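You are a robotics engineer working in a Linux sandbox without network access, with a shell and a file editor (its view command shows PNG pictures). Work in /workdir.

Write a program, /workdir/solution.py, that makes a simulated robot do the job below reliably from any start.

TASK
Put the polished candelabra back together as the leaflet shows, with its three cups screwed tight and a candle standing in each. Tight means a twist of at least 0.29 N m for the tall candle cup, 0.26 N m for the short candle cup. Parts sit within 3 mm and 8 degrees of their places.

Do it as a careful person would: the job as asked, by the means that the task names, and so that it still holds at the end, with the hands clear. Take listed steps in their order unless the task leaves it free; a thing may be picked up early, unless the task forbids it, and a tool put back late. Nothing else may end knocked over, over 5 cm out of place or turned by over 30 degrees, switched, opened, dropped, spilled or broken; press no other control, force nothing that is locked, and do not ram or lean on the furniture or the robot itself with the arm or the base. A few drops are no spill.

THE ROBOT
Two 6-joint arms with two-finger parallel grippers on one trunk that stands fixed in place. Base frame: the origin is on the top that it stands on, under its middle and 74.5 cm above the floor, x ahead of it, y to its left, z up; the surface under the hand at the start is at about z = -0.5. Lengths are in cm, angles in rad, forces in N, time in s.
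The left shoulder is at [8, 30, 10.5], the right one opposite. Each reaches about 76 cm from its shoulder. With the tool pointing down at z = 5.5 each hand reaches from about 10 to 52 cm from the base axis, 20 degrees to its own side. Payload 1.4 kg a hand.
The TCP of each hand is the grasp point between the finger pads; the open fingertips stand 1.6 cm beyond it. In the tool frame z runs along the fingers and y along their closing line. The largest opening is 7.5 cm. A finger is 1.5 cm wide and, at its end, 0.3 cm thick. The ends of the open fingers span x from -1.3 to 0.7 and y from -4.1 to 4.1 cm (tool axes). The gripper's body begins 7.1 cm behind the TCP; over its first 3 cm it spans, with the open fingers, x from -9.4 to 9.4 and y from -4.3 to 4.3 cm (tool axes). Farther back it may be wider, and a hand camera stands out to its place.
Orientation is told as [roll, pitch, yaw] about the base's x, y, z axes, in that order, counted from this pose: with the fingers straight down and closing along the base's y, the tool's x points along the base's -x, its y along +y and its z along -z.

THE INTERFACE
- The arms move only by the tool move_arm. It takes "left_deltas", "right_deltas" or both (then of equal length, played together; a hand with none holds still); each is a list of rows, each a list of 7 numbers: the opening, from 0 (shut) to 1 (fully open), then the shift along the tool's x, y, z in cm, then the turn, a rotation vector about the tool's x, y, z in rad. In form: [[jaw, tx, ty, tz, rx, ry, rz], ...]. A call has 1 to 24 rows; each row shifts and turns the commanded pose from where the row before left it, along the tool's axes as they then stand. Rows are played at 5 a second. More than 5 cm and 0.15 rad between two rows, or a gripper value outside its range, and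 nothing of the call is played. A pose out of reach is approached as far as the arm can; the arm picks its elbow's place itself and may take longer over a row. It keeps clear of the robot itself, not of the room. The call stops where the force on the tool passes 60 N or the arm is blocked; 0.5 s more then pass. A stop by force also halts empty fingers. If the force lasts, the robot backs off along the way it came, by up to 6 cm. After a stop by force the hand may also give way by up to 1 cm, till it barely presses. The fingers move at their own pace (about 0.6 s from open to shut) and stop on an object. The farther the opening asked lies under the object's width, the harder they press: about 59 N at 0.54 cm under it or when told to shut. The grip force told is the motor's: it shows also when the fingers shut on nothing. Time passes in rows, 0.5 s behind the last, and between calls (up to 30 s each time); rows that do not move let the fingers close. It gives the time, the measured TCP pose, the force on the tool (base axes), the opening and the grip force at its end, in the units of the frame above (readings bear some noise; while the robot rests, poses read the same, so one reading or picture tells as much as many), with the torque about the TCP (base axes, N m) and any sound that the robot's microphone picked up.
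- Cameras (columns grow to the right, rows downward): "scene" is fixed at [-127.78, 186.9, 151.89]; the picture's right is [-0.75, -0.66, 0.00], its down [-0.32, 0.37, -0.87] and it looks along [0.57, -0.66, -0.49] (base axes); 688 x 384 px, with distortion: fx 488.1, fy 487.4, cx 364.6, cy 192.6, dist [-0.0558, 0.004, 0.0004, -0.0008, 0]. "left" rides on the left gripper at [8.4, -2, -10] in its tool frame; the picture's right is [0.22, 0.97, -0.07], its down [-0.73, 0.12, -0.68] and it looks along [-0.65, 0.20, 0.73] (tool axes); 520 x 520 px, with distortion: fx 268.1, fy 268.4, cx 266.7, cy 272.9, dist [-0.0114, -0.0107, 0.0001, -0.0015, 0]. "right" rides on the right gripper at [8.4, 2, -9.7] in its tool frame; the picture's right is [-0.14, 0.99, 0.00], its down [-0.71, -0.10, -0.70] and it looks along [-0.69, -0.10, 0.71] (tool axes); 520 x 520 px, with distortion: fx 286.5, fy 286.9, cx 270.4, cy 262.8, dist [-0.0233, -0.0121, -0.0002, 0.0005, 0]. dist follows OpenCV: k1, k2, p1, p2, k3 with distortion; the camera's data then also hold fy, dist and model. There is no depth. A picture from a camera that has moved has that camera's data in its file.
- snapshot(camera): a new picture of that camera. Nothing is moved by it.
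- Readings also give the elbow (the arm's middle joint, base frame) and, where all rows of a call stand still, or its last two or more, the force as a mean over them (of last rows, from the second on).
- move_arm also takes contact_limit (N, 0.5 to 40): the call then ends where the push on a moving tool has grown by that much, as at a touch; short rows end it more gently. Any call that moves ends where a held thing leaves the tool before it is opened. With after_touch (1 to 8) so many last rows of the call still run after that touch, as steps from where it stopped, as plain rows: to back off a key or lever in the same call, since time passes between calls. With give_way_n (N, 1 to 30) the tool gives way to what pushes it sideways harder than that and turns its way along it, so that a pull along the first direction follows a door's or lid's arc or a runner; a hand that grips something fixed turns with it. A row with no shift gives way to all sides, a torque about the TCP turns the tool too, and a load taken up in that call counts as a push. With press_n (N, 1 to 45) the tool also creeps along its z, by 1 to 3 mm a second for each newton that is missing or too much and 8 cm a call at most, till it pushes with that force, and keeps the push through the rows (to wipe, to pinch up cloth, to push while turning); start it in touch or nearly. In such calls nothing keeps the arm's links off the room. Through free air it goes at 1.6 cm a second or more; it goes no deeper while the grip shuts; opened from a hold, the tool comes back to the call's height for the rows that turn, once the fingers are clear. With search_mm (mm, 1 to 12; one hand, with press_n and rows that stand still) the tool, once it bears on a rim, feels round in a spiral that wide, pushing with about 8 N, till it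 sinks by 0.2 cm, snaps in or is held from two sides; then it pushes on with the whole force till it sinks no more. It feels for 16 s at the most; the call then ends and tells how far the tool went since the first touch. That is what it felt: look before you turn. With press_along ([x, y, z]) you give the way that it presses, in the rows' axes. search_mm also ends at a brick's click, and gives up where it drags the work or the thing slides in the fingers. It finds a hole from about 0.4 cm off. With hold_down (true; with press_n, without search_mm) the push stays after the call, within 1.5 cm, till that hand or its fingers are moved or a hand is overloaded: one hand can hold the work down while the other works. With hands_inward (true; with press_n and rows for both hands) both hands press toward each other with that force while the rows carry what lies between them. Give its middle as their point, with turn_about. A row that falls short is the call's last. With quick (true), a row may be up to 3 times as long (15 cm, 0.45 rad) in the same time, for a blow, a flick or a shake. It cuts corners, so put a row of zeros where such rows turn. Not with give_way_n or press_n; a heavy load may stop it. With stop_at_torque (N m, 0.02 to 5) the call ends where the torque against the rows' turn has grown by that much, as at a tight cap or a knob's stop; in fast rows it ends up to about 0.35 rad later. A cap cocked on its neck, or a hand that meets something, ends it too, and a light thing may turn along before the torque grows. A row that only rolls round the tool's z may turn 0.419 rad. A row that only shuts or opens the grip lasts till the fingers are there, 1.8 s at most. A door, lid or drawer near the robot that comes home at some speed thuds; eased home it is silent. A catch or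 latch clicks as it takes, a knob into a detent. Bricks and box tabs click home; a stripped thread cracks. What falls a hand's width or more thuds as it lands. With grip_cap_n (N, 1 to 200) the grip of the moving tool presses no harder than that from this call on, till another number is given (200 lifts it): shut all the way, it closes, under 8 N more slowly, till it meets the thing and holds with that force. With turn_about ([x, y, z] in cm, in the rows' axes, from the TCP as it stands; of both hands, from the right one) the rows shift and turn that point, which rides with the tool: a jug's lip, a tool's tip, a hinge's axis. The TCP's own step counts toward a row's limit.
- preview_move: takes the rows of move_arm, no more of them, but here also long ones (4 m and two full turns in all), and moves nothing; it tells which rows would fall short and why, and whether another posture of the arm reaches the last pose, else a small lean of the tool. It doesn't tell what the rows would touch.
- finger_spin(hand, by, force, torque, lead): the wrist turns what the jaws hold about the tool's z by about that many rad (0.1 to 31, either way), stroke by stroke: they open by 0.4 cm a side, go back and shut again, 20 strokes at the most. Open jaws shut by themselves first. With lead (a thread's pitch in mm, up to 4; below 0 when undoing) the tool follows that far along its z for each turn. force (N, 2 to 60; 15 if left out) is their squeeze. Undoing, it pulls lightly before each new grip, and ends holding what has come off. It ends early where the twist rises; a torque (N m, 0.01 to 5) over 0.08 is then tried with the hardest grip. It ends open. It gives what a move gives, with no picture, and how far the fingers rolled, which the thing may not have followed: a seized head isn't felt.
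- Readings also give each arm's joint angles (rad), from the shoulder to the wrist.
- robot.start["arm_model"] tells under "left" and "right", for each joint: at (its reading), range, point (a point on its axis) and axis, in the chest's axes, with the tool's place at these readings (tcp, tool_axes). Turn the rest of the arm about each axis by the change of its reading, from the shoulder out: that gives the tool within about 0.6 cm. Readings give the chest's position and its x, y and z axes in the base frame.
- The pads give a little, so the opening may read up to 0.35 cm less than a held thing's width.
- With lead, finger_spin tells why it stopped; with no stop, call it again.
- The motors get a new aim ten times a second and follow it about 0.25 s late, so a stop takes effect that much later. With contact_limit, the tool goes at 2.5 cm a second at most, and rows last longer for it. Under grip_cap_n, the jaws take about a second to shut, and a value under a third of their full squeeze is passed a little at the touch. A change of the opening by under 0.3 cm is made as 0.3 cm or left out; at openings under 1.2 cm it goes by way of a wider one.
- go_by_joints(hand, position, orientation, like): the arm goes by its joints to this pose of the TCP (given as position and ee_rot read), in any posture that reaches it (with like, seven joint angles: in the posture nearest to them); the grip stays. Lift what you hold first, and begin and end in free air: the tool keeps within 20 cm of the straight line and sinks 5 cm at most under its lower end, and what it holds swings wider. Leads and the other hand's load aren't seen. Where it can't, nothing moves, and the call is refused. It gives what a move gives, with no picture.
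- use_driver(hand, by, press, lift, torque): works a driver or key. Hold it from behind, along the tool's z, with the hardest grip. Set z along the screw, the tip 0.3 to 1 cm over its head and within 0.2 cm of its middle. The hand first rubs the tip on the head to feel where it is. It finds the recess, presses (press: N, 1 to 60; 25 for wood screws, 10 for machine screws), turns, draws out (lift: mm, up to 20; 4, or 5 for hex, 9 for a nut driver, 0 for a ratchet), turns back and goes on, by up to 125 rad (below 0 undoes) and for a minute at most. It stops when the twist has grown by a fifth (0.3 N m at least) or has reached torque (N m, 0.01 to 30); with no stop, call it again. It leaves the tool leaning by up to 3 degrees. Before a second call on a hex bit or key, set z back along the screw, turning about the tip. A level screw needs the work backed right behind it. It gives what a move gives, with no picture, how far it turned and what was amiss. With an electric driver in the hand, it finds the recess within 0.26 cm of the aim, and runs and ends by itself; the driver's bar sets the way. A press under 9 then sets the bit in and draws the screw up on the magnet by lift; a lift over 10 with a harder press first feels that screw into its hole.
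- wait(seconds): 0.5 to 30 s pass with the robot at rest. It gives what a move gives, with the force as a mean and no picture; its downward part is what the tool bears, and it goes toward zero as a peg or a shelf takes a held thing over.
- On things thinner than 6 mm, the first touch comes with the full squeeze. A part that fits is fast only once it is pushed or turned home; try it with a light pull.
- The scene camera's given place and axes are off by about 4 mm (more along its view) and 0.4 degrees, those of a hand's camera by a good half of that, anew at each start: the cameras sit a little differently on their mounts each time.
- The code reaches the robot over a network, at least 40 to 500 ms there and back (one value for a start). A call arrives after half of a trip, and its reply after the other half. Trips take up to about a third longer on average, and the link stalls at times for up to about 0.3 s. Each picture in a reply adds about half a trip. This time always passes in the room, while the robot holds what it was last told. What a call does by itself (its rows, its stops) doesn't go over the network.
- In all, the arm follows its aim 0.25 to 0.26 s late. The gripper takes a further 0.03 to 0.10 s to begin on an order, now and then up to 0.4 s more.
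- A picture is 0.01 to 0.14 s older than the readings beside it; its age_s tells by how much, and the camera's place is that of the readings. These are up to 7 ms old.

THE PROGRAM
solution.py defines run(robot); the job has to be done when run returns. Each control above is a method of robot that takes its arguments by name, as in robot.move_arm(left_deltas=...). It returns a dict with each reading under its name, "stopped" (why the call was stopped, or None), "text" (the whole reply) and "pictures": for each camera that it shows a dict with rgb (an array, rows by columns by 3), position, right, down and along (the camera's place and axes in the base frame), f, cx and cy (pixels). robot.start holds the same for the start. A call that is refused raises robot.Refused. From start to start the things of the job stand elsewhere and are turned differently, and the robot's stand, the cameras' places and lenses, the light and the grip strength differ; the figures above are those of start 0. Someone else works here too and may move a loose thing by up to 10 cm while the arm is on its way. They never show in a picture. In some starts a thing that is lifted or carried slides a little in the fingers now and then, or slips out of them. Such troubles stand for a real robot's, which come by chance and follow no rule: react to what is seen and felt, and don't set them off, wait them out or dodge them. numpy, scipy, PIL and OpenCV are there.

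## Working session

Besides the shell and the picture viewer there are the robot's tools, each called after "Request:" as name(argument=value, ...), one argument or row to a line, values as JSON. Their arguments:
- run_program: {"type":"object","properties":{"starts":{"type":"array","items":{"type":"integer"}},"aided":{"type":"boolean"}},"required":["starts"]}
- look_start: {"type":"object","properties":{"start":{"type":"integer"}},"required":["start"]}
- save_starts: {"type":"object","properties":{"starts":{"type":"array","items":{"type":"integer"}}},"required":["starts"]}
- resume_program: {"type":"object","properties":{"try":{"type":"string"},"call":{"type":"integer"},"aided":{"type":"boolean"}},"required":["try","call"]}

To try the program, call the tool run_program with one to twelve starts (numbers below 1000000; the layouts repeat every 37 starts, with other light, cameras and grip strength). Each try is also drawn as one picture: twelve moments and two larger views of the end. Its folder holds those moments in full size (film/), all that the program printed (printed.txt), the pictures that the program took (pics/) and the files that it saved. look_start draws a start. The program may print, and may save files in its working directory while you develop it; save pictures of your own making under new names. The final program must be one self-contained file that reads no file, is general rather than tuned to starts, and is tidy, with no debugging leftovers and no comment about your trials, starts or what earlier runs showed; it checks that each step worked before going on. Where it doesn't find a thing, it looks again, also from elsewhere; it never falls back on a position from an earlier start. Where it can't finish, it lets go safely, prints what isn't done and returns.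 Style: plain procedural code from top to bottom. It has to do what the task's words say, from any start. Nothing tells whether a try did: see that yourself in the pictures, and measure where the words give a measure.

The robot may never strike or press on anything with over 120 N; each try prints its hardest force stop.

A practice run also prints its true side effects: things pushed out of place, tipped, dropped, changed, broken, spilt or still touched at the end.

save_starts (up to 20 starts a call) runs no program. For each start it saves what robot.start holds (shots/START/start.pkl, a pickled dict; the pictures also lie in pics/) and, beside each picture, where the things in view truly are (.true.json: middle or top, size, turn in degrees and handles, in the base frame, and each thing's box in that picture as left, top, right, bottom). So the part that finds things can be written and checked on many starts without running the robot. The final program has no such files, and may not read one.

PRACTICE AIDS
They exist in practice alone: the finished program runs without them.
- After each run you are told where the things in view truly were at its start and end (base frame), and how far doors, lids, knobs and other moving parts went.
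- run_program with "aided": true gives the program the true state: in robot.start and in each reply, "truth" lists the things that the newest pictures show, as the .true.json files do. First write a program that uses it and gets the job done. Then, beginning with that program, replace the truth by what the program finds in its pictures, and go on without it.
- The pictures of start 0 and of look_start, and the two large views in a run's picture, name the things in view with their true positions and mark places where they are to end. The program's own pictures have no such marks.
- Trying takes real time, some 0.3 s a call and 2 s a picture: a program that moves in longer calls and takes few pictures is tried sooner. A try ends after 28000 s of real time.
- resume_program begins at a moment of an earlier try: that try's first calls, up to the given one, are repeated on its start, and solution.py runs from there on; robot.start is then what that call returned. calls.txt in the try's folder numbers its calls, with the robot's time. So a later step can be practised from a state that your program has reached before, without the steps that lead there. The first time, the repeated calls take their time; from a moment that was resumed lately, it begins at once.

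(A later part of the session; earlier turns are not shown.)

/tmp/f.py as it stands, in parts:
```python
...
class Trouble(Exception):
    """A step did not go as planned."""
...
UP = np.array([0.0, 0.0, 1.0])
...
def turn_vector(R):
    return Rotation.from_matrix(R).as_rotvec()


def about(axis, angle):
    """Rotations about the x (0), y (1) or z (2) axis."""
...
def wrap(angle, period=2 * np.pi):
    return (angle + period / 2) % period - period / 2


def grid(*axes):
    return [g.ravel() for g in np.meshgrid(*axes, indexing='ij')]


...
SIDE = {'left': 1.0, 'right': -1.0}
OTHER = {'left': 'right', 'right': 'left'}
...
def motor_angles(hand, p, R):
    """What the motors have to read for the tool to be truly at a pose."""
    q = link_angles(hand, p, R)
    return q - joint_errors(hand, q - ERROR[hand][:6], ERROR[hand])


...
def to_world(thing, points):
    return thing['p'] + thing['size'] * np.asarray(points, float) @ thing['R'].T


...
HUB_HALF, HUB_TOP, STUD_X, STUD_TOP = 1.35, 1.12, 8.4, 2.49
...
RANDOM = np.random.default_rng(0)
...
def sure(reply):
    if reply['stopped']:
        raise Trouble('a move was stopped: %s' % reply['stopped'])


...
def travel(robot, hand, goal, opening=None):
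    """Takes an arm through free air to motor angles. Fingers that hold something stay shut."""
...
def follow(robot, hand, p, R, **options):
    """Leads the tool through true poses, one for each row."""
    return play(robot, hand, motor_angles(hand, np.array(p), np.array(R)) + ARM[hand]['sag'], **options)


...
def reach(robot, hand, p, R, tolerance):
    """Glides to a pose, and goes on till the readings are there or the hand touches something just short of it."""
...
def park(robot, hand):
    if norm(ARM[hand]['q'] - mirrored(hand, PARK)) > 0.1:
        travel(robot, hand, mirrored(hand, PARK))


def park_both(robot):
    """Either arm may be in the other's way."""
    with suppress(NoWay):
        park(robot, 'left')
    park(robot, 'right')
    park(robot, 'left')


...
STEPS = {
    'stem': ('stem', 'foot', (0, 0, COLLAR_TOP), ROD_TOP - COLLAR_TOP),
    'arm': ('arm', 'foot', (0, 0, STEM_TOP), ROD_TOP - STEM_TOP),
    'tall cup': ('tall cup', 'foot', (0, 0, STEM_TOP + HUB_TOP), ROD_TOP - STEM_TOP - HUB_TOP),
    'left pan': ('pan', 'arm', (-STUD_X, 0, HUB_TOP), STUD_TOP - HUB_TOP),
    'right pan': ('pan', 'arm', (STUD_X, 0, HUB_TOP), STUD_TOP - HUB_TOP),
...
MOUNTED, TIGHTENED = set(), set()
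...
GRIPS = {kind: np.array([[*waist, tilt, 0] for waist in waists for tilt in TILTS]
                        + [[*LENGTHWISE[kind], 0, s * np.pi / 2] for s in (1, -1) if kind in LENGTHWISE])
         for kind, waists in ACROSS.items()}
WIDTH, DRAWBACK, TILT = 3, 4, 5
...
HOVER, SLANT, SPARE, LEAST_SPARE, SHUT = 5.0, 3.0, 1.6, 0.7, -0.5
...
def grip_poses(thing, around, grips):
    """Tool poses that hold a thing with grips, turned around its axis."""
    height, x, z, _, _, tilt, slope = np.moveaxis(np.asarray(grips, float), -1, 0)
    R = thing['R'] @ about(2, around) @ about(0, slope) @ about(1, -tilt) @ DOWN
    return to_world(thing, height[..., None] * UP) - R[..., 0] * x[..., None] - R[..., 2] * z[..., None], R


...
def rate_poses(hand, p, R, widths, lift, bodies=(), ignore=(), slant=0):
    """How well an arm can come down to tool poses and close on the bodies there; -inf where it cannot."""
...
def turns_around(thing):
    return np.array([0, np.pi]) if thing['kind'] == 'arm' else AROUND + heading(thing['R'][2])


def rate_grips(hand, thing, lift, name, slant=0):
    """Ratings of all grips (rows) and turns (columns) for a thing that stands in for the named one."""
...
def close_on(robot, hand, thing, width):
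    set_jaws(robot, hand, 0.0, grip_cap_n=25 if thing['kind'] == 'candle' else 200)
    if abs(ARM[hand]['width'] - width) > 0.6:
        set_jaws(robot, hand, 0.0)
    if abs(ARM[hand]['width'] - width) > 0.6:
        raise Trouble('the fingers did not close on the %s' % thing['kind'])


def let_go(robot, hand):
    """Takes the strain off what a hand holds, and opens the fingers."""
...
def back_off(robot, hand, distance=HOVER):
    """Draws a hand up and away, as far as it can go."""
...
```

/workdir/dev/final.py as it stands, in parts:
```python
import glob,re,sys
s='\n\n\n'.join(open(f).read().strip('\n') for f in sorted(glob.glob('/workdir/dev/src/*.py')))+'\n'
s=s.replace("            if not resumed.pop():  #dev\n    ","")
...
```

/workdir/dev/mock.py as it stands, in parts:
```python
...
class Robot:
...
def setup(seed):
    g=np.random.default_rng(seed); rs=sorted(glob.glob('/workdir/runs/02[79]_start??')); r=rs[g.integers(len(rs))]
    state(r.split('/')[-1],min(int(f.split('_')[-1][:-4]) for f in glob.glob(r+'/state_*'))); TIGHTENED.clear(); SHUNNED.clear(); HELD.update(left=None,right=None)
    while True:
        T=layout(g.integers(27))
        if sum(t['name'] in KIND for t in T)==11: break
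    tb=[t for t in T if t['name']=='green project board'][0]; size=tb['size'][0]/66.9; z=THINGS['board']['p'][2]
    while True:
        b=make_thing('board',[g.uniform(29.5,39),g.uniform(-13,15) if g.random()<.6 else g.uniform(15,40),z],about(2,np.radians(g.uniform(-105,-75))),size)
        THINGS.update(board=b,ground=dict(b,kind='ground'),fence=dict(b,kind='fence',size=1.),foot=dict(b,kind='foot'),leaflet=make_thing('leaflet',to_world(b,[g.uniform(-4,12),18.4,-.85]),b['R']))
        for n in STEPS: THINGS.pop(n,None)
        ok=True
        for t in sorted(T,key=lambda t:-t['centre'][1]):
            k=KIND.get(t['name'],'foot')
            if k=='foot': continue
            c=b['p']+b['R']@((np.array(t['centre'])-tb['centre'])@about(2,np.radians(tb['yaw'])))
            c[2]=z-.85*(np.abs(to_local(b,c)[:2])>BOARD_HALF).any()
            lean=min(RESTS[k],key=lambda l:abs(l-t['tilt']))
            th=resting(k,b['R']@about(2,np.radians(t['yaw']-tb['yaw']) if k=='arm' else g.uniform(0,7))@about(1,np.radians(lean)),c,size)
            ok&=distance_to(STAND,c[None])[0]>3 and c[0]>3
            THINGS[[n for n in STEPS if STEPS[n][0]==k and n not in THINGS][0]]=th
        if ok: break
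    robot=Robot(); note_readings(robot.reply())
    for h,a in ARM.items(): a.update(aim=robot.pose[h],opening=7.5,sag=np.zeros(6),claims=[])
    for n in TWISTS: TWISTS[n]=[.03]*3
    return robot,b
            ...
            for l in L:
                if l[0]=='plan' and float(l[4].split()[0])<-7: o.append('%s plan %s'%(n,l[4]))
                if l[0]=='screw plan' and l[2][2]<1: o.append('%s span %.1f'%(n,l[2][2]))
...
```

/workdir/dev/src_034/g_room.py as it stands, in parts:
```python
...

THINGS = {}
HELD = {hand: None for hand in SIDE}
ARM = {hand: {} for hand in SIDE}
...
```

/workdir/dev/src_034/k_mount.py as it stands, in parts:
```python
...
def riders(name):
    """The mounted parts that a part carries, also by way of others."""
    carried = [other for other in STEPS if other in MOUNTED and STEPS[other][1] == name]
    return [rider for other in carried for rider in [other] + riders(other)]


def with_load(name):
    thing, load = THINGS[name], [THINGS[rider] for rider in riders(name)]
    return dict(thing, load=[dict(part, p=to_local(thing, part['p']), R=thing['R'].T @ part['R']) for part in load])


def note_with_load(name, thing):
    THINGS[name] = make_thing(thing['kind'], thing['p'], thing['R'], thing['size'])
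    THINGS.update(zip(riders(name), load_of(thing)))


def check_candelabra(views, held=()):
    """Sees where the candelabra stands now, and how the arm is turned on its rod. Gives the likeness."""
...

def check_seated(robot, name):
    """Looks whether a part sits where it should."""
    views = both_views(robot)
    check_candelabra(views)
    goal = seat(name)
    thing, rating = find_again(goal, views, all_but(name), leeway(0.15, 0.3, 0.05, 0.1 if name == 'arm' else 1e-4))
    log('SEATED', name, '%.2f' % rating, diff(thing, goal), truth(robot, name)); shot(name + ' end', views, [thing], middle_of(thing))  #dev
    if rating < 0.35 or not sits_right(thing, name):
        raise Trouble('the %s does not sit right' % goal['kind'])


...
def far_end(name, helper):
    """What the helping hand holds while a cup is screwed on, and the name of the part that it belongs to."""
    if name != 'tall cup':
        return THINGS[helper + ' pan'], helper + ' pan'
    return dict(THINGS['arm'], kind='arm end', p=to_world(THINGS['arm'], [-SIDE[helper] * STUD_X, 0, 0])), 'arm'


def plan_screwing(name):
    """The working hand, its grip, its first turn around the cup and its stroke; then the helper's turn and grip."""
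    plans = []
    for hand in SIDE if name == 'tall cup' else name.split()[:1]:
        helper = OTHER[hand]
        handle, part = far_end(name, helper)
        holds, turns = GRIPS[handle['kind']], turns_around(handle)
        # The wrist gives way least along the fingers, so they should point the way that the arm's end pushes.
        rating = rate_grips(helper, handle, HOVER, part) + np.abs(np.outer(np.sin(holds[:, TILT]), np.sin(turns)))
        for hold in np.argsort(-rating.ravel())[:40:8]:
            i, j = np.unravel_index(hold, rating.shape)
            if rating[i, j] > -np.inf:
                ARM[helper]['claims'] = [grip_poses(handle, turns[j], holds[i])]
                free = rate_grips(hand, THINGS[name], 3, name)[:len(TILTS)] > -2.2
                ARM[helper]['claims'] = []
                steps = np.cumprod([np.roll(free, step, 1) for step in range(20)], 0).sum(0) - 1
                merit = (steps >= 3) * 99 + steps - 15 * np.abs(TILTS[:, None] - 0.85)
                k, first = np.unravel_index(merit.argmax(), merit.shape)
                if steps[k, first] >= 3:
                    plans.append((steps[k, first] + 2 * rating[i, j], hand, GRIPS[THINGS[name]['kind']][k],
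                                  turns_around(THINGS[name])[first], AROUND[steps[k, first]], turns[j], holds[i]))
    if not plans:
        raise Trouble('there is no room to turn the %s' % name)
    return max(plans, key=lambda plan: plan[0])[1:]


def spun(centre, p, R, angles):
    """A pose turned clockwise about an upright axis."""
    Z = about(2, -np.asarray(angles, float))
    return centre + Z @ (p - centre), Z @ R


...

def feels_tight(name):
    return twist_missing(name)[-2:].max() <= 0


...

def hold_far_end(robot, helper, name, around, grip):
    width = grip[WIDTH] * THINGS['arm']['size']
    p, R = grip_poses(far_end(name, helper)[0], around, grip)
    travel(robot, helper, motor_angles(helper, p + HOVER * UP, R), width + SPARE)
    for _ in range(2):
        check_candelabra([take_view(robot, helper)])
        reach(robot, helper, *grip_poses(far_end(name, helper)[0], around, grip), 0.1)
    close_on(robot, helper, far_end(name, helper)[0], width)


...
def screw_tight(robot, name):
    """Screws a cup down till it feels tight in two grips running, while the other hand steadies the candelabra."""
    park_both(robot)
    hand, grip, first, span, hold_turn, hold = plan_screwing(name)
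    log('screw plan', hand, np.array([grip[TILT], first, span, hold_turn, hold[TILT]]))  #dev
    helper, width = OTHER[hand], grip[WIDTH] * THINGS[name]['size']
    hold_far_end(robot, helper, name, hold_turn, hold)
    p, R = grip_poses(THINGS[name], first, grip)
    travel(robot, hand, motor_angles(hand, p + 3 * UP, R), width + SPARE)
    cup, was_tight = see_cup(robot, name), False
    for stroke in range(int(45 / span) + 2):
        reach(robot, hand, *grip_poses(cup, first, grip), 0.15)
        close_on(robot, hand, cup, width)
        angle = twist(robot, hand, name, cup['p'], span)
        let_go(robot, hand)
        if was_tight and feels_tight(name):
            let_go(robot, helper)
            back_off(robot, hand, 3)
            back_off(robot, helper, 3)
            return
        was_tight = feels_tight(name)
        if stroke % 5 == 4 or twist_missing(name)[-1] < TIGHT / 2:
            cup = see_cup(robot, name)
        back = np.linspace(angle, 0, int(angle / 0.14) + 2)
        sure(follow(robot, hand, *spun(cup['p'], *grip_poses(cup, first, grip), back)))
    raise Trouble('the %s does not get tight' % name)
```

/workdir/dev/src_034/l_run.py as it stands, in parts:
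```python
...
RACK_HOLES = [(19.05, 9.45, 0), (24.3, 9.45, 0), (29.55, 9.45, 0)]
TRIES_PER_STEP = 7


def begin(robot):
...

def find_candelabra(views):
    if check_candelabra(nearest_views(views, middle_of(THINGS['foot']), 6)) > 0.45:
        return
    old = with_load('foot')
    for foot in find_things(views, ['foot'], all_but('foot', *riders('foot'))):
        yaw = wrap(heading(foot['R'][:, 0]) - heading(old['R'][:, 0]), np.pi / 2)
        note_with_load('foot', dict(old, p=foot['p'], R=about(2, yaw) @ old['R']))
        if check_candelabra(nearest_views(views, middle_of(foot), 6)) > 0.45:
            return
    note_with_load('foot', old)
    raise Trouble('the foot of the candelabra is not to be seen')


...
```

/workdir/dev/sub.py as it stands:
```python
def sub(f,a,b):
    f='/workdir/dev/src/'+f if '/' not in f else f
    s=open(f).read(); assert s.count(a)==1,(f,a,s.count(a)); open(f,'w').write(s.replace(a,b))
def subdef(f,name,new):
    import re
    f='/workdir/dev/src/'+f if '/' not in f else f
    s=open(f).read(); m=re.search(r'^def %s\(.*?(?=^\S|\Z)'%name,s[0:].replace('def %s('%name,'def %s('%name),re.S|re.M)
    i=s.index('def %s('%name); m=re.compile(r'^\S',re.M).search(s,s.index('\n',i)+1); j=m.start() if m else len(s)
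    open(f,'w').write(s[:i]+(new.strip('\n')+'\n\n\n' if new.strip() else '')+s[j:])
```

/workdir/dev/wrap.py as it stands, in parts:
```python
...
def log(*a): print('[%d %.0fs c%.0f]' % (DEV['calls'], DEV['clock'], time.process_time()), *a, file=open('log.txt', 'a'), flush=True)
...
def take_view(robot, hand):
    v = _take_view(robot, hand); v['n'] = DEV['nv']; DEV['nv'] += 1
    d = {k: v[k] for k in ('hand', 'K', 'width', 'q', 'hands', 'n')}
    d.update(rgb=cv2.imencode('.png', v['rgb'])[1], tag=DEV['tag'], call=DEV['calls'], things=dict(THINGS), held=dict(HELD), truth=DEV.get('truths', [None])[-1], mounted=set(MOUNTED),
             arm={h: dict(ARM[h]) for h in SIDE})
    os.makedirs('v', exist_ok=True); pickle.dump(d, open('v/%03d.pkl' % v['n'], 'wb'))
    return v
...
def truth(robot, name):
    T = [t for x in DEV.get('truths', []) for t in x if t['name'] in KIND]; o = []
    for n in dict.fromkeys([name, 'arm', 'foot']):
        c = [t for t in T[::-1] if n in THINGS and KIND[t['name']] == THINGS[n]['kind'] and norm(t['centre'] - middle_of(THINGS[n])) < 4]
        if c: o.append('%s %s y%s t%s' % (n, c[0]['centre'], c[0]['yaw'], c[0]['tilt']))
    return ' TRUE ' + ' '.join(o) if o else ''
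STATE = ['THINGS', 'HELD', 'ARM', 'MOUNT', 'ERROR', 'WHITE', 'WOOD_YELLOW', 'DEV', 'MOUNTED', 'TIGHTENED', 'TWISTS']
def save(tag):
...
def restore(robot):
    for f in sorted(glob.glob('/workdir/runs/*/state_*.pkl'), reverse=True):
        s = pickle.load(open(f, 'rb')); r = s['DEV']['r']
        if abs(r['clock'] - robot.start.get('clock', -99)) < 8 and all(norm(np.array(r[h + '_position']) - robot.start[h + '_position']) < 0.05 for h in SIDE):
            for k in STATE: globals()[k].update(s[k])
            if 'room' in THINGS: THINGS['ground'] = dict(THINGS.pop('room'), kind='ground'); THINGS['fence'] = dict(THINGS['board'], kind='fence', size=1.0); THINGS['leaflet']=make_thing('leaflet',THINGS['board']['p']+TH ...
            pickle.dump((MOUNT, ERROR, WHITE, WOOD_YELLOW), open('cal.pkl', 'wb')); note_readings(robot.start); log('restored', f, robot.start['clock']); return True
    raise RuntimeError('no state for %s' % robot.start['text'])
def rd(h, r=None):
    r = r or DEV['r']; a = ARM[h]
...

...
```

```bash
cd /workdir/dev; cp -r src src_035; cat > /tmp/e.py <<'E'
import sys; sys.path.insert(0,'/workdir/dev')
from sub import *
K='k_mount.py'
subdef(K,'far_end','''
def handle_for(hand):
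    """Where a hand can hold the candelabra, and the name of the part there: its side's pan, or else the arm's end."""
    if hand + ' pan' in MOUNTED:
        return THINGS[hand + ' pan'], hand + ' pan'
    return dict(THINGS['arm'], kind='arm end', p=to_world(THINGS['arm'], [-SIDE[hand] * STUD_X, 0, 0])), 'arm'
''')
sub(K,"handle, part = far_end(name, helper)","handle, part = handle_for(helper)")
subdef(K,'hold_far_end','''
def take_hold(robot, hand, around, grip):
    width = grip[WIDTH] * THINGS['arm']['size']
    p, R = grip_poses(handle_for(hand)[0], around, grip)
    travel(robot, hand, motor_angles(hand, p + HOVER * UP, R), width + SPARE)
    for _ in range(2):
        check_candelabra([take_view(robot, hand)])
        reach(robot, hand, *grip_poses(handle_for(hand)[0], around, grip), 0.1)
    close_on(robot, hand, handle_for(hand)[0], width)
''')
sub(K,"hold_far_end(robot, helper, name, hold_turn, hold)","take_hold(robot, helper, hold_turn, hold)")
sub(K,"return centre + Z @ (p - centre), Z @ R","return centre + (Z @ (p - centre)[..., None])[..., 0], Z @ R")
open('/workdir/dev/src/'+K,'a').write('''

def foot_turn():
    """How far the candelabra has turned since it was first seen."""
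    return turn_vector(THINGS['foot']['R'] @ FIRST_SEEN['foot']['R'].T)[2]


def turn_back(robot, hand):
    """Tightening drags the candelabra round. Turns it back by a pan that a tight cup holds fast."""
    pan, part = handle_for(hand)
    park(robot, OTHER[hand])
    k, around = grid(np.arange(len(GRIPS['pan'])), turns_around(pan))
    grips = GRIPS['pan'][k]
    ends = spun(THINGS['foot']['p'], *grip_poses(pan, around, grips), foot_turn())
    rating = rate_grips(hand, pan, HOVER, part).ravel()
    rating += rate_poses(hand, *ends, grips[:, WIDTH], HOVER, ignore=['foot', *riders('foot')])
    if rating.max() == -np.inf:
        raise Trouble('there is no room to turn the candelabra back')
    log('TURNBACK', hand, '%.1f deg rating %.1f' % (np.degrees(foot_turn()), rating.max()), grips[rating.argmax()], truth(robot, hand + ' cup'))  #dev
    take_hold(robot, hand, around[rating.argmax()], grips[rating.argmax()])
    foot, angle = with_load('foot'), foot_turn()
    sure(follow(robot, hand, *spun(foot['p'], ARM[hand]['p'], ARM[hand]['R'], np.linspace(0, angle, 16))))
    log('TURNBACK turned', rd(hand))  #dev
    note_with_load('foot', dict(foot, R=about(2, -angle) @ foot['R']))
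    let_go(robot, hand)
    back_off(robot, hand)
''')
sub('g_room.py',"THINGS = {}\n","THINGS, FIRST_SEEN = {}, {}\n")
L='l_run.py'
sub(L,"    find_candelabra(views)\n    check_seats","    find_candelabra(views)\n    FIRST_SEEN.setdefault('foot', THINGS['foot'])\n    check_seats")
sub(L,'''    check_seated(robot, name)
''','''    check_seated(robot, name)
    if STEPS[name][0] == 'short cup' and abs(foot_turn()) > MOST_TURN:
        turn_back(robot, name.split()[0])
        check_seated(robot, name)
        log('TURNBACK after %.1f' % np.degrees(foot_turn()), truth(robot, name))  #dev
''')
sub(L,"TRIES_PER_STEP = 7\n","TRIES_PER_STEP = 7\nMOST_TURN = np.radians(12)\n")
sub('/workdir/dev/wrap.py',"STATE = ['THINGS', ","STATE = ['THINGS', 'FIRST_SEEN', ")
sub('/workdir/dev/wrap.py',"globals()[k].update(s[k])","globals()[k].update(s.get(k, {}))")
sub('/workdir/dev/mock.py',"    robot=Robot(); note_readings","    FIRST_SEEN['foot']=THINGS['foot']; robot=Robot(); note_readings")
sub('/workdir/dev/mock.py',"def feels_tight(name)","""_st=screw_tight
def screw_tight(robot,name):
    _st(robot,name)
    if name=='left cup': park_both(robot); f=with_load('foot'); note_with_load('foot',dict(f,R=about(2,-RANDOM.uniform(.15,.5))@f['R']))
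def feels_tight(name)""")
sub('/workdir/dev/mock.py',"                if l[0]=='plan' and","                if l[0]=='TURNBACK': o.append('turn %s %s'%(l[2],l[3][[0,5]]))\n                if l[0]=='plan' and")
E
python3 /tmp/e.py; tail -c 300 src_035/k_mount.py | cat -A | tail -3; grep -n -B3 "^def foot_turn" src/k_mount.py; cat off.py | head -20; python3 final.py /tmp/f.py; export OMP_NUM_THREADS=1; (timeout 560 python3 mock.py 1 2 3 4 > /tmp/m1.txt 2>&1 &) ; timeout 560 python3 mock.py 5 6 7 8 2>&1 | cut -c1-300; cat /tmp/m1.txt | cut -c1-300
```

```text
    raise Trouble('the %s does not get tight' % name)$
$
$
256-
257-
258-
259:def foot_turn():
import glob,pickle,sys,time,os
for _f in sorted(glob.glob('/workdir/dev/src/*.py')): exec(compile(open(_f).read(),_f,'exec'))
np.set_printoptions(precision=2,suppress=True,linewidth=200)
def load(d):
    sh,M,E=pickle.load(open(d+'/shots.pkl','rb'))[:3]
    MOUNT.update(M); ERROR.update({h:np.r_[E[h],np.zeros(6)][:24] for h in E}); V=[]
    for s in sh:
        pic=dict(s['pic']); pic['rgb']=cv2.imdecode(pic['rgb'],1)
        v=make_view(s['h'],pic,s['r'][s['h']+'_gripper_width']); v['s']=s; V.append(v); o=OTHER[s['h']]
        v['hands']=hand_things(*v['tool'],v['width'])+hand_things(*true_pose(o,backward(o,*read_pose(s['r'],o))),s['r'][o+'_gripper_width']); mark_open(v,hand_things(*v['tool'],v['width']))
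    T={}
    for s in sh[:16]:
        for t in s['truth'] or []: T[t['name'],tuple(t['centre'])]=t
    return V,list(T.values())
def ortho(v,o,ex,ey,xr,yr,ppc,gridstep=1,lab=2):
    xs=np.arange(xr[0],xr[1],1/ppc); ys=np.arange(yr[1],yr[0],-1/ppc)
    P=np.array(o,float)+xs[None,:,None]*np.array(ex)+ys[:,None,None]*np.array(ey)
    uv,z=project(v,P); uv[z<0.5]=-9
    im=cv2.remap(v['rgb'][:,:,::-1].copy(),uv[...,0].astype('f4'),uv[...,1].astype('f4'),cv2.INTER_CUBIC)
    return addgrid(im,xr,yr,ppc,gridstep,lab) if gridstep else im
2110 lines; 0 over 120
The tall cup is tight at 0.00 N m.
The left cup is tight at 0.00 N m.
The right cup is tight at 0.00 N m.
5 | [37. -5.] | -103 | 55s | turn -31.2 deg rating -0.4 [0.95 0.7 ]
The tall cup is tight at 0.00 N m.
The left cup is tight at 0.00 N m.
The right cup is tight at 0.00 N m.
6 | [33. -3.] | -75 | 45s | turn -23.3 deg rating -0.3 [0.95 0.3 ]
The tall cup is tight at 0.00 N m.
The left cup is tight at 0.00 N m.
The right cup is tight at 0.00 N m.
7 | [38. 21.] | -96 | 42s | turn -16.8 deg rating -0.4 [0.95 0.7 ]
The tall cup is tight at 0.00 N m.
The left cup is tight at 0.00 N m.
The right cup is tight at 0.00 N m.
8 | [39.  9.] | -79 | 44s | left cup plan -7.2 here -4.2 | turn -30.6 deg rating -0.4 [0.95 0.7 ]
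The tall cup is tight at 0.00 N m.
The left cup is tight at 0.00 N m.
The right cup is tight at 0.00 N m.
1 | [39. 14.] | -96 | 56s | turn -30.3 deg rating -0.4 [0.95 0.7 ]
The tall cup is tight at 0.00 N m.
The left cup is tight at 0.00 N m.
The right cup is tight at 0.00 N m.
2 | [36. 32.] | -93 | 29s | turn -13.6 deg rating -0.4 [0.95 0.6 ]
The tall cup is tight at 0.00 N m.
The left cup is tight at 0.00 N m.
The right cup is tight at 0.00 N m.
3 | [ 37. -10.] | -92 | 68s | turn -15.4 deg rating -0.4 [0.95 0.6 ]
```

```bash
cd /workdir/dev; python3 - <<'E'
import re
f='src/k_mount.py'; s=open(f).read(); open(f,'w').write(re.sub(r'\n{4,}','\n\n\n',s))
E
cat /tmp/m1.txt | tail -1; printf 'FRESH = True\nMOST_TURN = np.radians(3)\n' > main_tb.py; cat mk.sh; ./mk.sh main_tb.py; tail -3 ../solution.py; python3 -c "
for s in [172,167,196,197,198,199,200,201,202,203,204,205]: print(s, s%37, end='; ')"
```

```text
4 | [34. 17.] | -87 | 43s | turn -29.6 deg rating -0.4 [0.95 0.7 ]
#!/bin/sh
cd /workdir/dev; (echo "import os; os.environ['OMP_NUM_THREADS']='1'"; cat src/*.py wrap.py $1) > ../solution.py; python3 -c "
import time;t=time.time();exec(open('/workdir/solution.py').read());print('ok',round(time.time()-t,1))"
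ok 0.6
    log('END', steps_left(), DEV.get('troubles'))
FRESH = True
MOST_TURN = np.radians(3)
172 24; 167 19; 196 11; 197 12; 198 13; 199 14; 200 15; 201 16; 202 17; 203 18; 204 19; 205 20; 
```

Request:
run_program(
  starts=[172,167,196,197,198,199,200,201,202,203,204,205],
  aided=true,
)

```text
start 172: the program ran to its end; ended at 1376 s after 1089 calls; force stops 0; side effects: none; picture: runs/036_start172/film.png
truly, at the start (base frame, cm): turned stem middle [26.1, -7.1, 3.7], turned -132.0 degrees; scrolled arm middle [46.5, 18.7, 2.0], turned -55.0 degrees; short striped candle middle [43.2, -21.1, 6.5], turned 22.0 degrees; short striped candle middle [42.5, -26.3, 6.5], turned 156.0 degrees; drip pan middle [36.8, -17.4, 1.4], turned -117.0 degrees; short striped candle middle [41.8, -31.5, 6.5], turned -74.0 degrees; short candle cup middle [27.2, 20.3, 2.2], turned 68.0 degrees; short candle cup middle [15.2, -5.7, 1.3], turned 68.0 degrees; candelabra leaflet middle [63.0, -12.8, 13.2], turned -97.0 degrees; green project board middle [36.5, -1.0, 1.5], turned -98.0 degrees; candelabra foot middle [36.5, -1.0, 6.4], turned -98.0 degrees; yellow t-shirt middle [18.6, -57.0, 2.2], its own corners (two of the hem, then the upper outer ends) [[13.3, -58.6, 0.3], [19.1, -56.5, 0.1], [20.9, -63.6, 0.1], [15.9, -45.0, 0.1]], the middle of its top edge [23.6, -54.2, 0.2], 22% lying open; tumbler middle [40.3, 71.2, 22.3], turned 172.0 degrees
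truly, at the end (base frame, cm): turned stem middle [37.1, -1.0, 6.7], turned -123.0 degrees; scrolled arm middle [37.0, -1.0, 10.7], turned -100.0 degrees; short striped candle middle [38.5, 7.3, 18.4], turned 96.0 degrees; drip pan middle [38.5, 7.2, 11.3], turned -58.0 degrees; tall candle cup middle [37.1, -0.9, 13.3], turned -81.0 degrees; short candle cup middle [38.5, 7.3, 12.9], turned -63.0 degrees
The tall cup is tight at 0.58 N m.
Taking a new look: the pan is no longer where it was
The left cup is tight at 0.51 N m.
The right cup is tight at 0.50 N m.
The candelabra is together.

start 167: the program ran to its end; ended at 1557 s after 1154 calls; force stops 0; side effects: none; picture: runs/036_start167/film.png
truly, at the start (base frame, cm): turned stem middle [19.0, -4.1, 3.5], turned 136.0 degrees; scrolled arm middle [44.1, 19.0, 1.8], turned 93.0 degrees; short striped candle middle [44.6, -22.7, 6.4], turned 120.0 degrees; drip pan middle [32.3, 6.7, 1.2], turned 44.0 degrees; short striped candle middle [44.6, -28.0, 6.4], turned 8.0 degrees; drip pan middle [47.0, -12.9, 1.2], turned -64.0 degrees; short striped candle middle [44.5, -33.3, 6.4], turned 155.0 degrees; tall candle cup middle [26.8, -34.3, 3.2], turned 142.0 degrees; short candle cup middle [23.8, 27.2, 2.0], turned -172.0 degrees; short candle cup middle [15.7, -25.9, 1.1], turned -173.0 degrees; green project board middle [35.0, -3.5, 1.4], turned -90.0 degrees; candelabra foot middle [35.0, -3.5, 6.2], turned -90.0 degrees; candelabra leaflet middle [63.1, -3.6, 13.0], turned -90.0 degrees; yellow t-shirt middle [25.0, -61.5, 2.0], its own corners (two of the hem, then the upper outer ends) [[20.0, -63.8, 0.1], [25.4, -60.9, -0.1], [28.3, -67.7, -0.1], [20.7, -50.0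, -0.1]], the middle of its top edge [29.6, -58.0, 0.0], 22% lying open; tumbler middle [28.7, 68.5, 21.7], turned 180.0 degrees
truly, at the end (base frame, cm): turned stem middle [35.5, -3.6, 6.6], turned 90.0 degrees; scrolled arm middle [35.5, -3.6, 10.6], turned 89.0 degrees; drip pan middle [35.7, 4.8, 11.2], turned 41.0 degrees; short striped candle middle [35.5, -3.5, 19.4], turned 69.0 degrees; drip pan middle [35.3, -12.0, 11.2], turned 15.0 degrees; short striped candle middle [35.3, -12.0, 18.4], turned -173.0 degrees; tall candle cup middle [35.5, -3.5, 13.2], turned 42.0 degrees; short candle cup middle [35.6, 4.9, 12.8], turned -49.0 degrees; short candle cup middle [35.3, -12.0, 12.8], turned 4.0 degrees; tumbler middle [28.7, 68.5, 21.7], turned 180.0 degrees
truly, parts that move: citrus press lever turns from 0 (shut) to 62 (open) degrees: 1 at the start, 1 to 1 on the way, 1 at the end
Taking a new look: the stem is not in the fingers as it should be
The tall cup is tight at 0.44 N m.
The left cup is tight at 0.49 N m.
The right cup is tight at 0.73 N m.
The candelabra is together.

start 196: the program ran to its end; ended at 1386 s after 1025 calls; force stops 0; side effects: none; picture: runs/036_start196/film.png
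truly, at the start (base frame, cm): turned stem middle [13.3, 14.9, 2.5], turned -176.0 degrees; scrolled arm middle [42.2, 23.5, 1.6], turned 79.0 degrees; short striped candle middle [41.5, -15.0, 6.4], turned -160.0 degrees; drip pan middle [31.0, 31.1, 1.1], turned -37.0 degrees; short striped candle middle [41.2, -20.4, 6.4], turned -20.0 degrees; drip pan middle [43.6, -1.6, 1.1], turned -30.0 degrees; short striped candle middle [40.9, -25.9, 6.4], turned -104.0 degrees; tall candle cup middle [12.4, -9.4, 1.7], turned 90.0 degrees; short candle cup middle [20.5, 22.7, 1.9], turned 112.0 degrees; short candle cup middle [11.1, -16.7, 1.0], turned 139.0 degrees; candelabra foot middle [32.5, 5.2, 6.2], turned -93.0 degrees; green project board middle [32.5, 5.2, 1.2], turned -93.0 degrees; candelabra leaflet middle [60.6, 3.9, 12.8], turned -93.0 degrees; yellow t-shirt middle [19.9, -52.3, 1.8], its own corners (two of the hem, then the upper outer ends) [[14.8, -54.3, -0.1], [20.4, -51.7, -0.3], [22.9, -58.6, -0.3], [16.1, -40.5, -0.3]], the middle of its top edge [24.7, -49.0, -0.2], 22% lying open
truly, at the end (base frame, cm): turned stem middle [32.8, 5.6, 6.6], turned 143.0 degrees; scrolled arm middle [32.8, 5.6, 10.7], turned -96.0 degrees; short striped candle middle [33.6, 14.2, 18.7], turned -164.0 degrees; drip pan middle [33.7, 14.2, 11.3], turned -70.0 degrees; short striped candle middle [32.8, 5.6, 19.8], turned 40.0 degrees; drip pan middle [32.0, -3.1, 11.3], turned 10.0 degrees; short striped candle middle [32.0, -3.0, 18.7], turned -63.0 degrees; tall candle cup middle [32.8, 5.6, 13.4], turned -126.0 degrees; short candle cup middle [33.7, 14.2, 13.0], turned -173.0 degrees; short candle cup middle [32.0, -3.1, 13.0], turned -92.0 degrees
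The tall cup is tight at 0.68 N m.
The left cup is tight at 0.49 N m.
The right cup is tight at 0.69 N m.
The candelabra is together.

start 197: the program ran to its end; ended at 1671 s after 1096 calls; force stops 0; side effects: none; picture: runs/036_start197/film.png
truly, at the start (base frame, cm): turned stem middle [19.9, 3.9, 3.5], turned 36.0 degrees; scrolled arm middle [44.5, 24.7, 1.8], turned -91.0 degrees; short striped candle middle [48.1, -17.4, 6.5], turned -33.0 degrees; drip pan middle [35.0, 16.6, 1.2], turned -173.0 degrees; short striped candle middle [48.9, -22.7, 6.5], turned 39.0 degrees; drip pan middle [40.7, -15.1, 1.2], turned 15.0 degrees; short striped candle middle [49.8, -28.0, 6.5], turned 156.0 degrees; tall candle cup middle [26.5, -30.8, 3.2], turned -29.0 degrees; short candle cup middle [19.3, 23.5, 2.0], turned -43.0 degrees; short candle cup middle [21.2, -24.9, 1.4], turned -92.0 degrees; yellow t-shirt middle [35.0, -58.6, 1.9], its own corners (two of the hem, then the upper outer ends) [[30.4, -61.7, 0.0], [35.3, -57.9, -0.1], [39.2, -64.1, -0.2], [28.8, -47.9, -0.1]], the middle of its top edge [38.9, -54.3, -0.1], 22% lying open; green project board middle [35.2, 0.3, 1.3], turned -81.0 degrees; candelabra foot middle [35.2, 0.3, 6.3], turned -81.0 degrees; candelabra leaflet middle [62.7, 7.2, 13.0], turned -81.0 degrees
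truly, at the end (base frame, cm): turned stem middle [35.4, 0.4, 6.7], turned 24.0 degrees; scrolled arm middle [35.5, 0.5, 10.7], turned -84.0 degrees; short striped candle middle [34.6, 9.1, 18.7], turned 23.0 degrees; drip pan middle [34.6, 9.0, 11.3], turned -129.0 degrees; short striped candle middle [35.5, 0.5, 19.7], turned 88.0 degrees; drip pan middle [36.5, -8.0, 11.3], turned -46.0 degrees; short striped candle middle [36.5, -8.0, 18.7], turned -171.0 degrees; tall candle cup middle [35.5, 0.5, 13.4], turned -54.0 degrees; short candle cup middle [34.5, 9.0, 13.0], turned -78.0 degrees; short candle cup middle [36.5, -8.1, 13.0], turned 86.0 degrees
The tall cup is tight at 0.47 N m.
The left cup is tight at 0.61 N m.
The right cup is tight at 0.50 N m.
The candelabra is together.

start 198: the program ran to its end; ended at 1552 s after 1129 calls; force stops 0; side effects: none; picture: runs/036_start198/film.png
truly, at the start (base frame, cm): turned stem middle [20.0, 3.0, 3.5], turned 65.0 degrees; scrolled arm middle [44.1, 29.9, 1.8], turned 72.0 degrees; short striped candle middle [45.8, -7.8, 6.3], turned 4.0 degrees; drip pan middle [34.6, 20.1, 1.3], turned 36.0 degrees; short striped candle middle [46.3, -12.9, 6.3], turned -81.0 degrees; drip pan middle [32.6, -4.1, 1.3], turned -158.0 degrees; short striped candle middle [46.8, -18.0, 6.3], turned 13.0 degrees; tall candle cup middle [24.0, -20.7, 3.2], turned 95.0 degrees; short candle cup middle [28.2, 34.9, 2.1], turned -112.0 degrees; short candle cup middle [17.4, -6.5, 1.2], turned 49.0 degrees; candelabra foot middle [34.7, 9.9, 6.2], turned -85.0 degrees; yellow t-shirt middle [30.5, -48.8, 2.1], its own corners (two of the hem, then the upper outer ends) [[25.7, -51.6, 0.2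], [30.8, -48.2, 0.0], [34.3, -54.6, 0.0], [25.0, -37.8, 0.0]], the middle of its top edge [34.7, -44.9, 0.1], 22% lying open; green project board middle [34.7, 9.9, 1.4], turned -85.0 degrees; candelabra leaflet middle [62.1, 14.8, 13.1], turned -86.0 degrees
truly, at the end (base frame, cm): turned stem middle [33.9, 10.0, 6.5], turned 89.0 degrees; scrolled arm middle [33.9, 10.0, 10.4], turned -86.0 degrees; short striped candle middle [33.3, 18.1, 18.0], turned -6.0 degrees; drip pan middle [33.4, 18.1, 11.0], turned 108.0 degrees; short striped candle middle [33.9, 10.0, 19.0], turned -12.0 degrees; drip pan middle [34.5, 1.7, 11.0], turned -126.0 degrees; tall candle cup middle [33.9, 10.0, 12.9], turned -86.0 degrees; short candle cup middle [33.3, 18.1, 12.6], turned -178.0 degrees
The tall cup is tight at 0.53 N m.
The left cup is tight at 0.54 N m.
The right cup is tight at 0.46 N m.
The candelabra is together.

start 199: the program ran to its end; ended at 1918 s after 1155 calls; force stops 0; side effects: none; picture: runs/036_start199/film.png
truly, at the start (base frame, cm): turned stem middle [24.8, 2.7, 3.5], turned -47.0 degrees; scrolled arm middle [44.3, 23.3, 1.8], turned 91.0 degrees; short striped candle middle [48.2, -15.5, 6.5], turned 69.0 degrees; drip pan middle [33.9, 17.7, 1.2], turned -105.0 degrees; short striped candle middle [49.1, -20.8, 6.5], turned 139.0 degrees; drip pan middle [50.6, -9.7, 1.2], turned -86.0 degrees; short striped candle middle [50.0, -26.0, 6.5], turned -82.0 degrees; tall candle cup middle [16.1, -16.0, 1.9], turned 93.0 degrees; short candle cup middle [26.5, 26.2, 2.0], turned 136.0 degrees; short candle cup middle [27.8, -14.3, 2.0], turned 79.0 degrees; yellow t-shirt middle [35.3, -56.8, 1.9], its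 own corners (two of the hem, then the upper outer ends) [[30.7, -59.9, 0.1], [35.6, -56.1, -0.1], [39.5, -62.3, -0.1], [29.1, -46.2, -0.1]], the middle of its top edge [39.2, -52.6, -0.1], 22% lying open; candelabra foot middle [35.5, 2.1, 6.3], turned -81.0 degrees; green project board middle [35.5, 2.1, 1.4], turned -81.0 degrees; candelabra leaflet middle [63.4, 6.8, 13.0], turned -81.0 degrees
truly, at the end (base frame, cm): turned stem middle [35.5, 2.4, 6.6], turned -53.0 degrees; scrolled arm middle [35.5, 2.4, 10.7], turned 98.0 degrees; short striped candle middle [34.4, 11.0, 18.6], turned 120.0 degrees; drip pan middle [34.4, 10.9, 11.3], turned -69.0 degrees; short striped candle middle [35.5, 2.5, 19.6], turned -122.0 degrees; drip pan middle [36.8, -6.0, 11.3], turned -116.0 degrees; short striped candle middle [36.7, -6.0, 18.6], turned -48.0 degrees; tall candle cup middle [35.5, 2.5, 13.3], turned -2.0 degrees; short candle cup middle [34.4, 10.9, 12.9], turned -86.0 degrees; short candle cup middle [36.7, -6.0, 12.9], turned -13.0 degrees
The tall cup is tight at 0.49 N m.
The left cup is tight at 0.49 N m.
The right cup is tight at 0.67 N m.
The candelabra is together.

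start 200: the program ran to its end; ended at 1399 s after 1079 calls; force stops 0; side effects: none; picture: runs/036_start200/film.png
truly, at the start (base frame, cm): turned stem middle [27.3, 2.5, 3.2], turned 114.0 degrees; scrolled arm middle [38.7, 18.5, 1.5], turned -157.0 degrees; short striped candle middle [43.4, -20.0, 6.1], turned -123.0 degrees; drip pan middle [34.0, -13.8, 0.9], turned 73.0 degrees; short striped candle middle [42.8, -25.3, 6.1], turned -100.0 degrees; drip pan middle [36.6, -20.8, 0.9], turned 34.0 degrees; short striped candle middle [42.2, -30.6, 6.1], turned 16.0 degrees; tall candle cup middle [20.6, -3.8, 3.0], turned 114.0 degrees; short candle cup middle [25.4, 24.5, 1.7], turned -111.0 degrees; short candle cup middle [28.7, -30.6, 1.7], turned 147.0 degrees; green project board middle [36.1, 0.3, 1.1], turned -97.0 degrees; candelabra foot middle [36.1, 0.3, 6.0], turned -97.0 degrees; yellow t-shirt middle [19.5, -56.1, 1.7], its own corners (two of the hem, then the upper outer ends) [[14.2, -57.9, -0.2], [20.0, -55.6, -0.4], [22.0, -62.7, -0.4], [16.5, -44.2, -0.4]], the middle of its top edge [24.5, -53.2, -0.3], 22% lying open; candelabra leaflet middle [65.2, 0.2, 12.7], turned -98.0 degrees; tumbler middle [38.0, 72.6, 21.3], turned 173.0 degrees
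truly, at the end (base frame, cm): turned stem middle [36.7, 0.4, 6.3], turned 98.0 degrees; scrolled arm middle [36.7, 0.4, 10.4], turned 80.0 degrees; short striped candle middle [38.1, 8.8, 18.2], turned -55.0 degrees; drip pan middle [38.1, 8.8, 11.0], turned 106.0 degrees; short striped candle middle [36.7, 0.5, 19.3], turned -34.0 degrees; drip pan middle [35.3, -8.0, 11.0], turned 155.0 degrees; short striped candle middle [35.2, -7.9, 18.2], turned 53.0 degrees; tall candle cup middle [36.7, 0.4, 13.0], turned 29.0 degrees; short candle cup middle [38.1, 8.8, 12.6], turned -138.0 degrees; short candle cup middle [35.2, -8.0, 12.6], turned -80.0 degrees
The tall cup is tight at 0.44 N m.
The left cup is tight at 0.47 N m.
The right cup is tight at 0.57 N m.
The candelabra is together.

start 201: the program ran to its end; ended at 1555 s after 1177 calls; force stops 0; side effects: none; picture: runs/036_start201/film.png
truly, at the start (base frame, cm): turned stem middle [14.7, 1.7, 2.8], turned 116.0 degrees; scrolled arm middle [40.8, 15.9, 1.9], turned 92.0 degrees; short striped candle middle [41.8, -23.3, 6.4], turned -59.0 degrees; drip pan middle [32.5, 5.3, 1.3], turned -110.0 degrees; short striped candle middle [41.6, -28.5, 6.4], turned 83.0 degrees; drip pan middle [35.4, -25.7, 1.3], turned -54.0 degrees; short striped candle middle [41.4, -33.7, 6.4], turned -14.0 degrees; tall candle cup middle [16.8, -24.7, 3.3], turned 67.0 degrees; short candle cup middle [26.5, 13.9, 2.1], turned 168.0 degrees; short candle cup middle [17.2, -31.5, 2.1], turned -91.0 degrees; green project board middle [33.0, -4.2, 1.5], turned -92.0 degrees; candelabra foot middle [33.0, -4.2, 6.3], turned -92.0 degrees; candelabra leaflet middle [61.2, -7.4, 13.2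], turned -95.0 degrees; yellow t-shirt middle [21.2, -61.8, 2.1], its own corners (two of the hem, then the upper outer ends) [[16.1, -64.0, 0.2], [21.6, -61.2, 0.1], [24.2, -68.1, 0.0], [17.2, -50.2, 0.1]], the middle of its top edge [25.9, -58.4, 0.1], 22% lying open
truly, at the end (base frame, cm): turned stem middle [32.9, -4.5, 6.6], turned 81.0 degrees; drip pan middle [33.3, 3.7, 11.1], turned -106.0 degrees; short striped candle middle [32.5, -12.8, 18.2], turned 19.0 degrees; short candle cup middle [33.2, 3.8, 12.7], turned 154.0 degrees
truly, parts that move: citrus press lever turns from 0 (shut) to 62 (open) degrees: 2.2 at the start, 2.2 to 2.2 on the way, 2.2 at the end
The tall cup is tight at 0.46 N m.
The left cup is tight at 0.51 N m.
The right cup is tight at 0.46 N m.
The candelabra is together.

start 202: the program ran to its end; ended at 2096 s after 1290 calls; force stops 0; side effects: none; picture: runs/036_start202/film.png
truly, at the start (base frame, cm): turned stem middle [21.1, 41.8, 3.8], turned -173.0 degrees; scrolled arm middle [39.6, 56.5, 2.1], turned 50.0 degrees; short striped candle middle [43.5, 14.3, 6.8], turned 158.0 degrees; drip pan middle [32.8, 44.5, 1.5], turned -91.0 degrees; short striped candle middle [43.7, 8.9, 6.8], turned 59.0 degrees; drip pan middle [31.0, 22.3, 1.5], turned -11.0 degrees; short striped candle middle [43.8, 3.5, 6.8], turned 6.0 degrees; tall candle cup middle [5.5, 11.9, 2.7], turned 160.0 degrees; short candle cup middle [19.2, 52.5, 2.3], turned -165.0 degrees; short candle cup middle [18.5, 27.5, 2.3], turned 66.0 degrees; yellow t-shirt middle [24.7, -24.4, 2.2], its own corners (two of the hem, then the upper outer ends) [[19.8, -26.8, 0.3], [25.1, -23.8, 0.2], [28.2, -30.5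, 0.1], [20.1, -13.0, 0.1]], the middle of its top edge [29.2, -20.8, 0.2], 22% lying open; candelabra foot middle [33.2, 33.9, 6.7], turned -89.0 degrees; green project board middle [33.2, 33.9, 1.6], turned -89.0 degrees
truly, at the end (base frame, cm): turned stem middle [33.0, 34.1, 7.0], turned 102.0 degrees; scrolled arm middle [32.9, 34.1, 11.1], turned 91.0 degrees; short striped candle middle [32.8, 42.9, 19.1], turned -165.0 degrees; drip pan middle [33.0, 25.5, 11.7], turned 69.0 degrees; short striped candle middle [33.0, 34.1, 20.2], turned 100.0 degrees; drip pan middle [32.8, 42.8, 11.7], turned 153.0 degrees; short striped candle middle [33.0, 25.5, 19.1], turned 37.0 degrees; tall candle cup middle [32.9, 34.1, 13.8], turned -14.0 degrees; short candle cup middle [32.8, 42.8, 13.4], turned -98.0 degrees; short candle cup middle [33.0, 25.4, 13.4], turned -77.0 degrees; candelabra foot middle [32.9, 34.1, 6.7], turned -90.0 degrees; green project board middle [33.2, 33.9, 1.6], turned -89.0 degrees
The tall cup is tight at 0.47 N m.
Taking a new look: a move was stopped: stopped in row 11 (left hand): the held thing left the tool; the commanded pose is now the measured one
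The left cup is tight at 0.45 N m.
The right cup is tight at 0.45 N m.
The candelabra is together.

start 203: the program ran to its end; ended at 1420 s after 1088 calls; force stops 0; side effects: none; picture: runs/036_start203/film.png
truly, at the start (base frame, cm): turned stem middle [27.3, 10.0, 2.7], turned 178.0 degrees; scrolled arm middle [44.4, 18.4, 1.0], turned 95.0 degrees; short striped candle middle [40.7, -18.3, 5.6], turned -154.0 degrees; drip pan middle [37.8, 22.2, 0.5], turned -116.0 degrees; short striped candle middle [40.4, -23.5, 5.6], turned -135.0 degrees; drip pan middle [46.3, -0.9, 0.5], turned -73.0 degrees; short striped candle middle [40.0, -28.6, 5.6], turned 155.0 degrees; tall candle cup middle [9.3, -0.8, 1.6], turned 161.0 degrees; short candle cup middle [28.6, 23.9, 1.3], turned 17.0 degrees; short candle cup middle [21.5, -23.9, 1.3], turned -118.0 degrees; candelabra foot middle [32.7, 1.1, 5.4], turned -94.0 degrees; candelabra leaflet middle [61.2, -5.7, 12.3], turned -94.0 degrees; green project board middle [32.7, 1.1, 0.6], turned -94.0 degrees; yellow t-shirt middle [18.7, -56.1, 1.3], its own corners (two of the hem, then the upper outer ends) [[13.6, -58.0, -0.6], [19.2, -55.5, -0.8], [21.6, -62.5, -0.8], [15.2, -44.3, -0.8]], the middle of its top edge [23.6, -52.9, -0.7], 22% lying open
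truly, at the end (base frame, cm): scrolled arm middle [33.2, 1.1, 9.7], turned 85.0 degrees; drip pan middle [33.8, 9.3, 10.2], turned -145.0 degrees; short striped candle middle [33.3, 1.0, 18.3], turned -65.0 degrees; drip pan middle [32.5, -7.2, 10.2], turned -32.0 degrees; short striped candle middle [32.5, -7.2, 17.3], turned -172.0 degrees; short candle cup middle [32.5, -7.2, 11.8], turned 162.0 degrees
The tall cup is tight at 0.64 N m.
The left cup is tight at 0.65 N m.
Taking a new look: the short cup did not stay as it was put
The right cup is tight at 0.48 N m.
The candelabra is together.

start 204: the program ran to its end; ended at 1472 s after 1145 calls; force stops 0; side effects: none; picture: runs/036_start204/film.png
truly, at the start (base frame, cm): turned stem middle [19.0, -4.1, 3.5], turned 136.0 degrees; scrolled arm middle [44.1, 19.0, 1.8], turned 93.0 degrees; short striped candle middle [44.6, -22.7, 6.4], turned 120.0 degrees; drip pan middle [32.3, 6.7, 1.2], turned 44.0 degrees; short striped candle middle [44.6, -28.0, 6.4], turned 8.0 degrees; drip pan middle [47.0, -12.9, 1.2], turned -64.0 degrees; short striped candle middle [44.5, -33.3, 6.4], turned 155.0 degrees; tall candle cup middle [26.8, -34.3, 3.2], turned 142.0 degrees; short candle cup middle [23.8, 27.2, 2.0], turned -172.0 degrees; short candle cup middle [15.6, -25.2, 1.1], turned -173.0 degrees; green project board middle [35.0, -3.5, 1.4], turned -90.0 degrees; candelabra foot middle [35.0, -3.5, 6.2], turned -90.0 degrees; candelabra leaflet middle [63.1, -3.6, 13.0], turned -90.0 degrees; yellow t-shirt middle [25.0, -61.5, 2.0], its own corners (two of the hem, then the upper outer ends) [[20.0, -63.8, 0.1], [25.4, -60.9, -0.1], [28.3, -67.7, -0.1], [20.7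, -50.0, -0.1]], the middle of its top edge [29.6, -58.0, 0.0], 22% lying open; tumbler middle [28.7, 68.5, 21.7], turned 180.0 degrees
truly, at the end (base frame, cm): turned stem middle [35.2, -3.3, 6.6], turned 127.0 degrees; scrolled arm middle [35.2, -3.4, 10.6], turned 87.0 degrees; short striped candle middle [35.6, 5.1, 18.4], turned -174.0 degrees; drip pan middle [35.7, 5.0, 11.2], turned 21.0 degrees; short striped candle middle [35.2, -3.4, 19.4], turned 62.0 degrees; drip pan middle [34.8, -11.8, 11.2], turned -4.0 degrees; short striped candle middle [34.8, -11.8, 18.4], turned -177.0 degrees; tall candle cup middle [35.2, -3.4, 13.2], turned 20.0 degrees; short candle cup middle [35.7, 5.1, 12.8], turned -48.0 degrees; short candle cup middle [34.8, -11.8, 12.8], turned 8.0 degrees; tumbler middle [28.7, 68.5, 21.7], turned 180.0 degrees
truly, parts that move: citrus press lever turns from 0 (shut) to 62 (open) degrees: 1 at the start, 1 to 1 on the way, 1 at the end
The tall cup is tight at 0.51 N m.
The left cup is tight at 0.45 N m.
The right cup is tight at 0.76 N m.
The candelabra is together.

start 205: the program ran to its end; ended at 1585 s after 1045 calls; force stops 0; side effects: none; picture: runs/036_start205/film.png
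truly, at the start (base frame, cm): scrolled arm middle [49.5, 10.2, 1.2], turned 79.0 degrees; short striped candle middle [40.5, -24.5, 5.7], turned -93.0 degrees; drip pan middle [45.2, -10.7, 0.6], turned 85.0 degrees; short striped candle middle [39.4, -29.4, 5.7], turned 84.0 degrees; drip pan middle [34.2, -21.8, 0.6], turned 57.0 degrees; short striped candle middle [38.2, -34.4, 5.7], turned 127.0 degrees; tall candle cup middle [22.2, -27.1, 2.6], turned 143.0 degrees; short candle cup middle [31.4, 24.5, 1.4], turned 15.0 degrees; short candle cup middle [17.0, -1.1, 1.1], turned 64.0 degrees; green project board middle [35.7, -4.2, 0.8], turned -103.0 degrees; candelabra foot middle [35.7, -4.2, 5.5], turned -103.0 degrees; candelabra leaflet middle [63.3, -11.5, 12.5], turned -105.0 degrees; yellow t-shirt middle [12.9, -58.5, 1.4], its own corners (two of the hem, then the upper outer ends) [[7.5, -59.6, -0.5], [13.5, -58.0, -0.6], [14.7, -65.3, -0.7], [11.3, -46.3, -0.6]], the middle of its top edge [18.2, -56.1, -0.6], 22% lying open
truly, at the end (base frame, cm): turned stem middle [35.8, -4.5, 5.8], turned 50.0 degrees; short striped candle middle [35.7, -4.4, 18.3], turned 148.0 degrees
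The tall cup is tight at 0.61 N m.
The left cup is tight at 0.46 N m.
The right cup is tight at 0.54 N m.
The candelabra is together.
```

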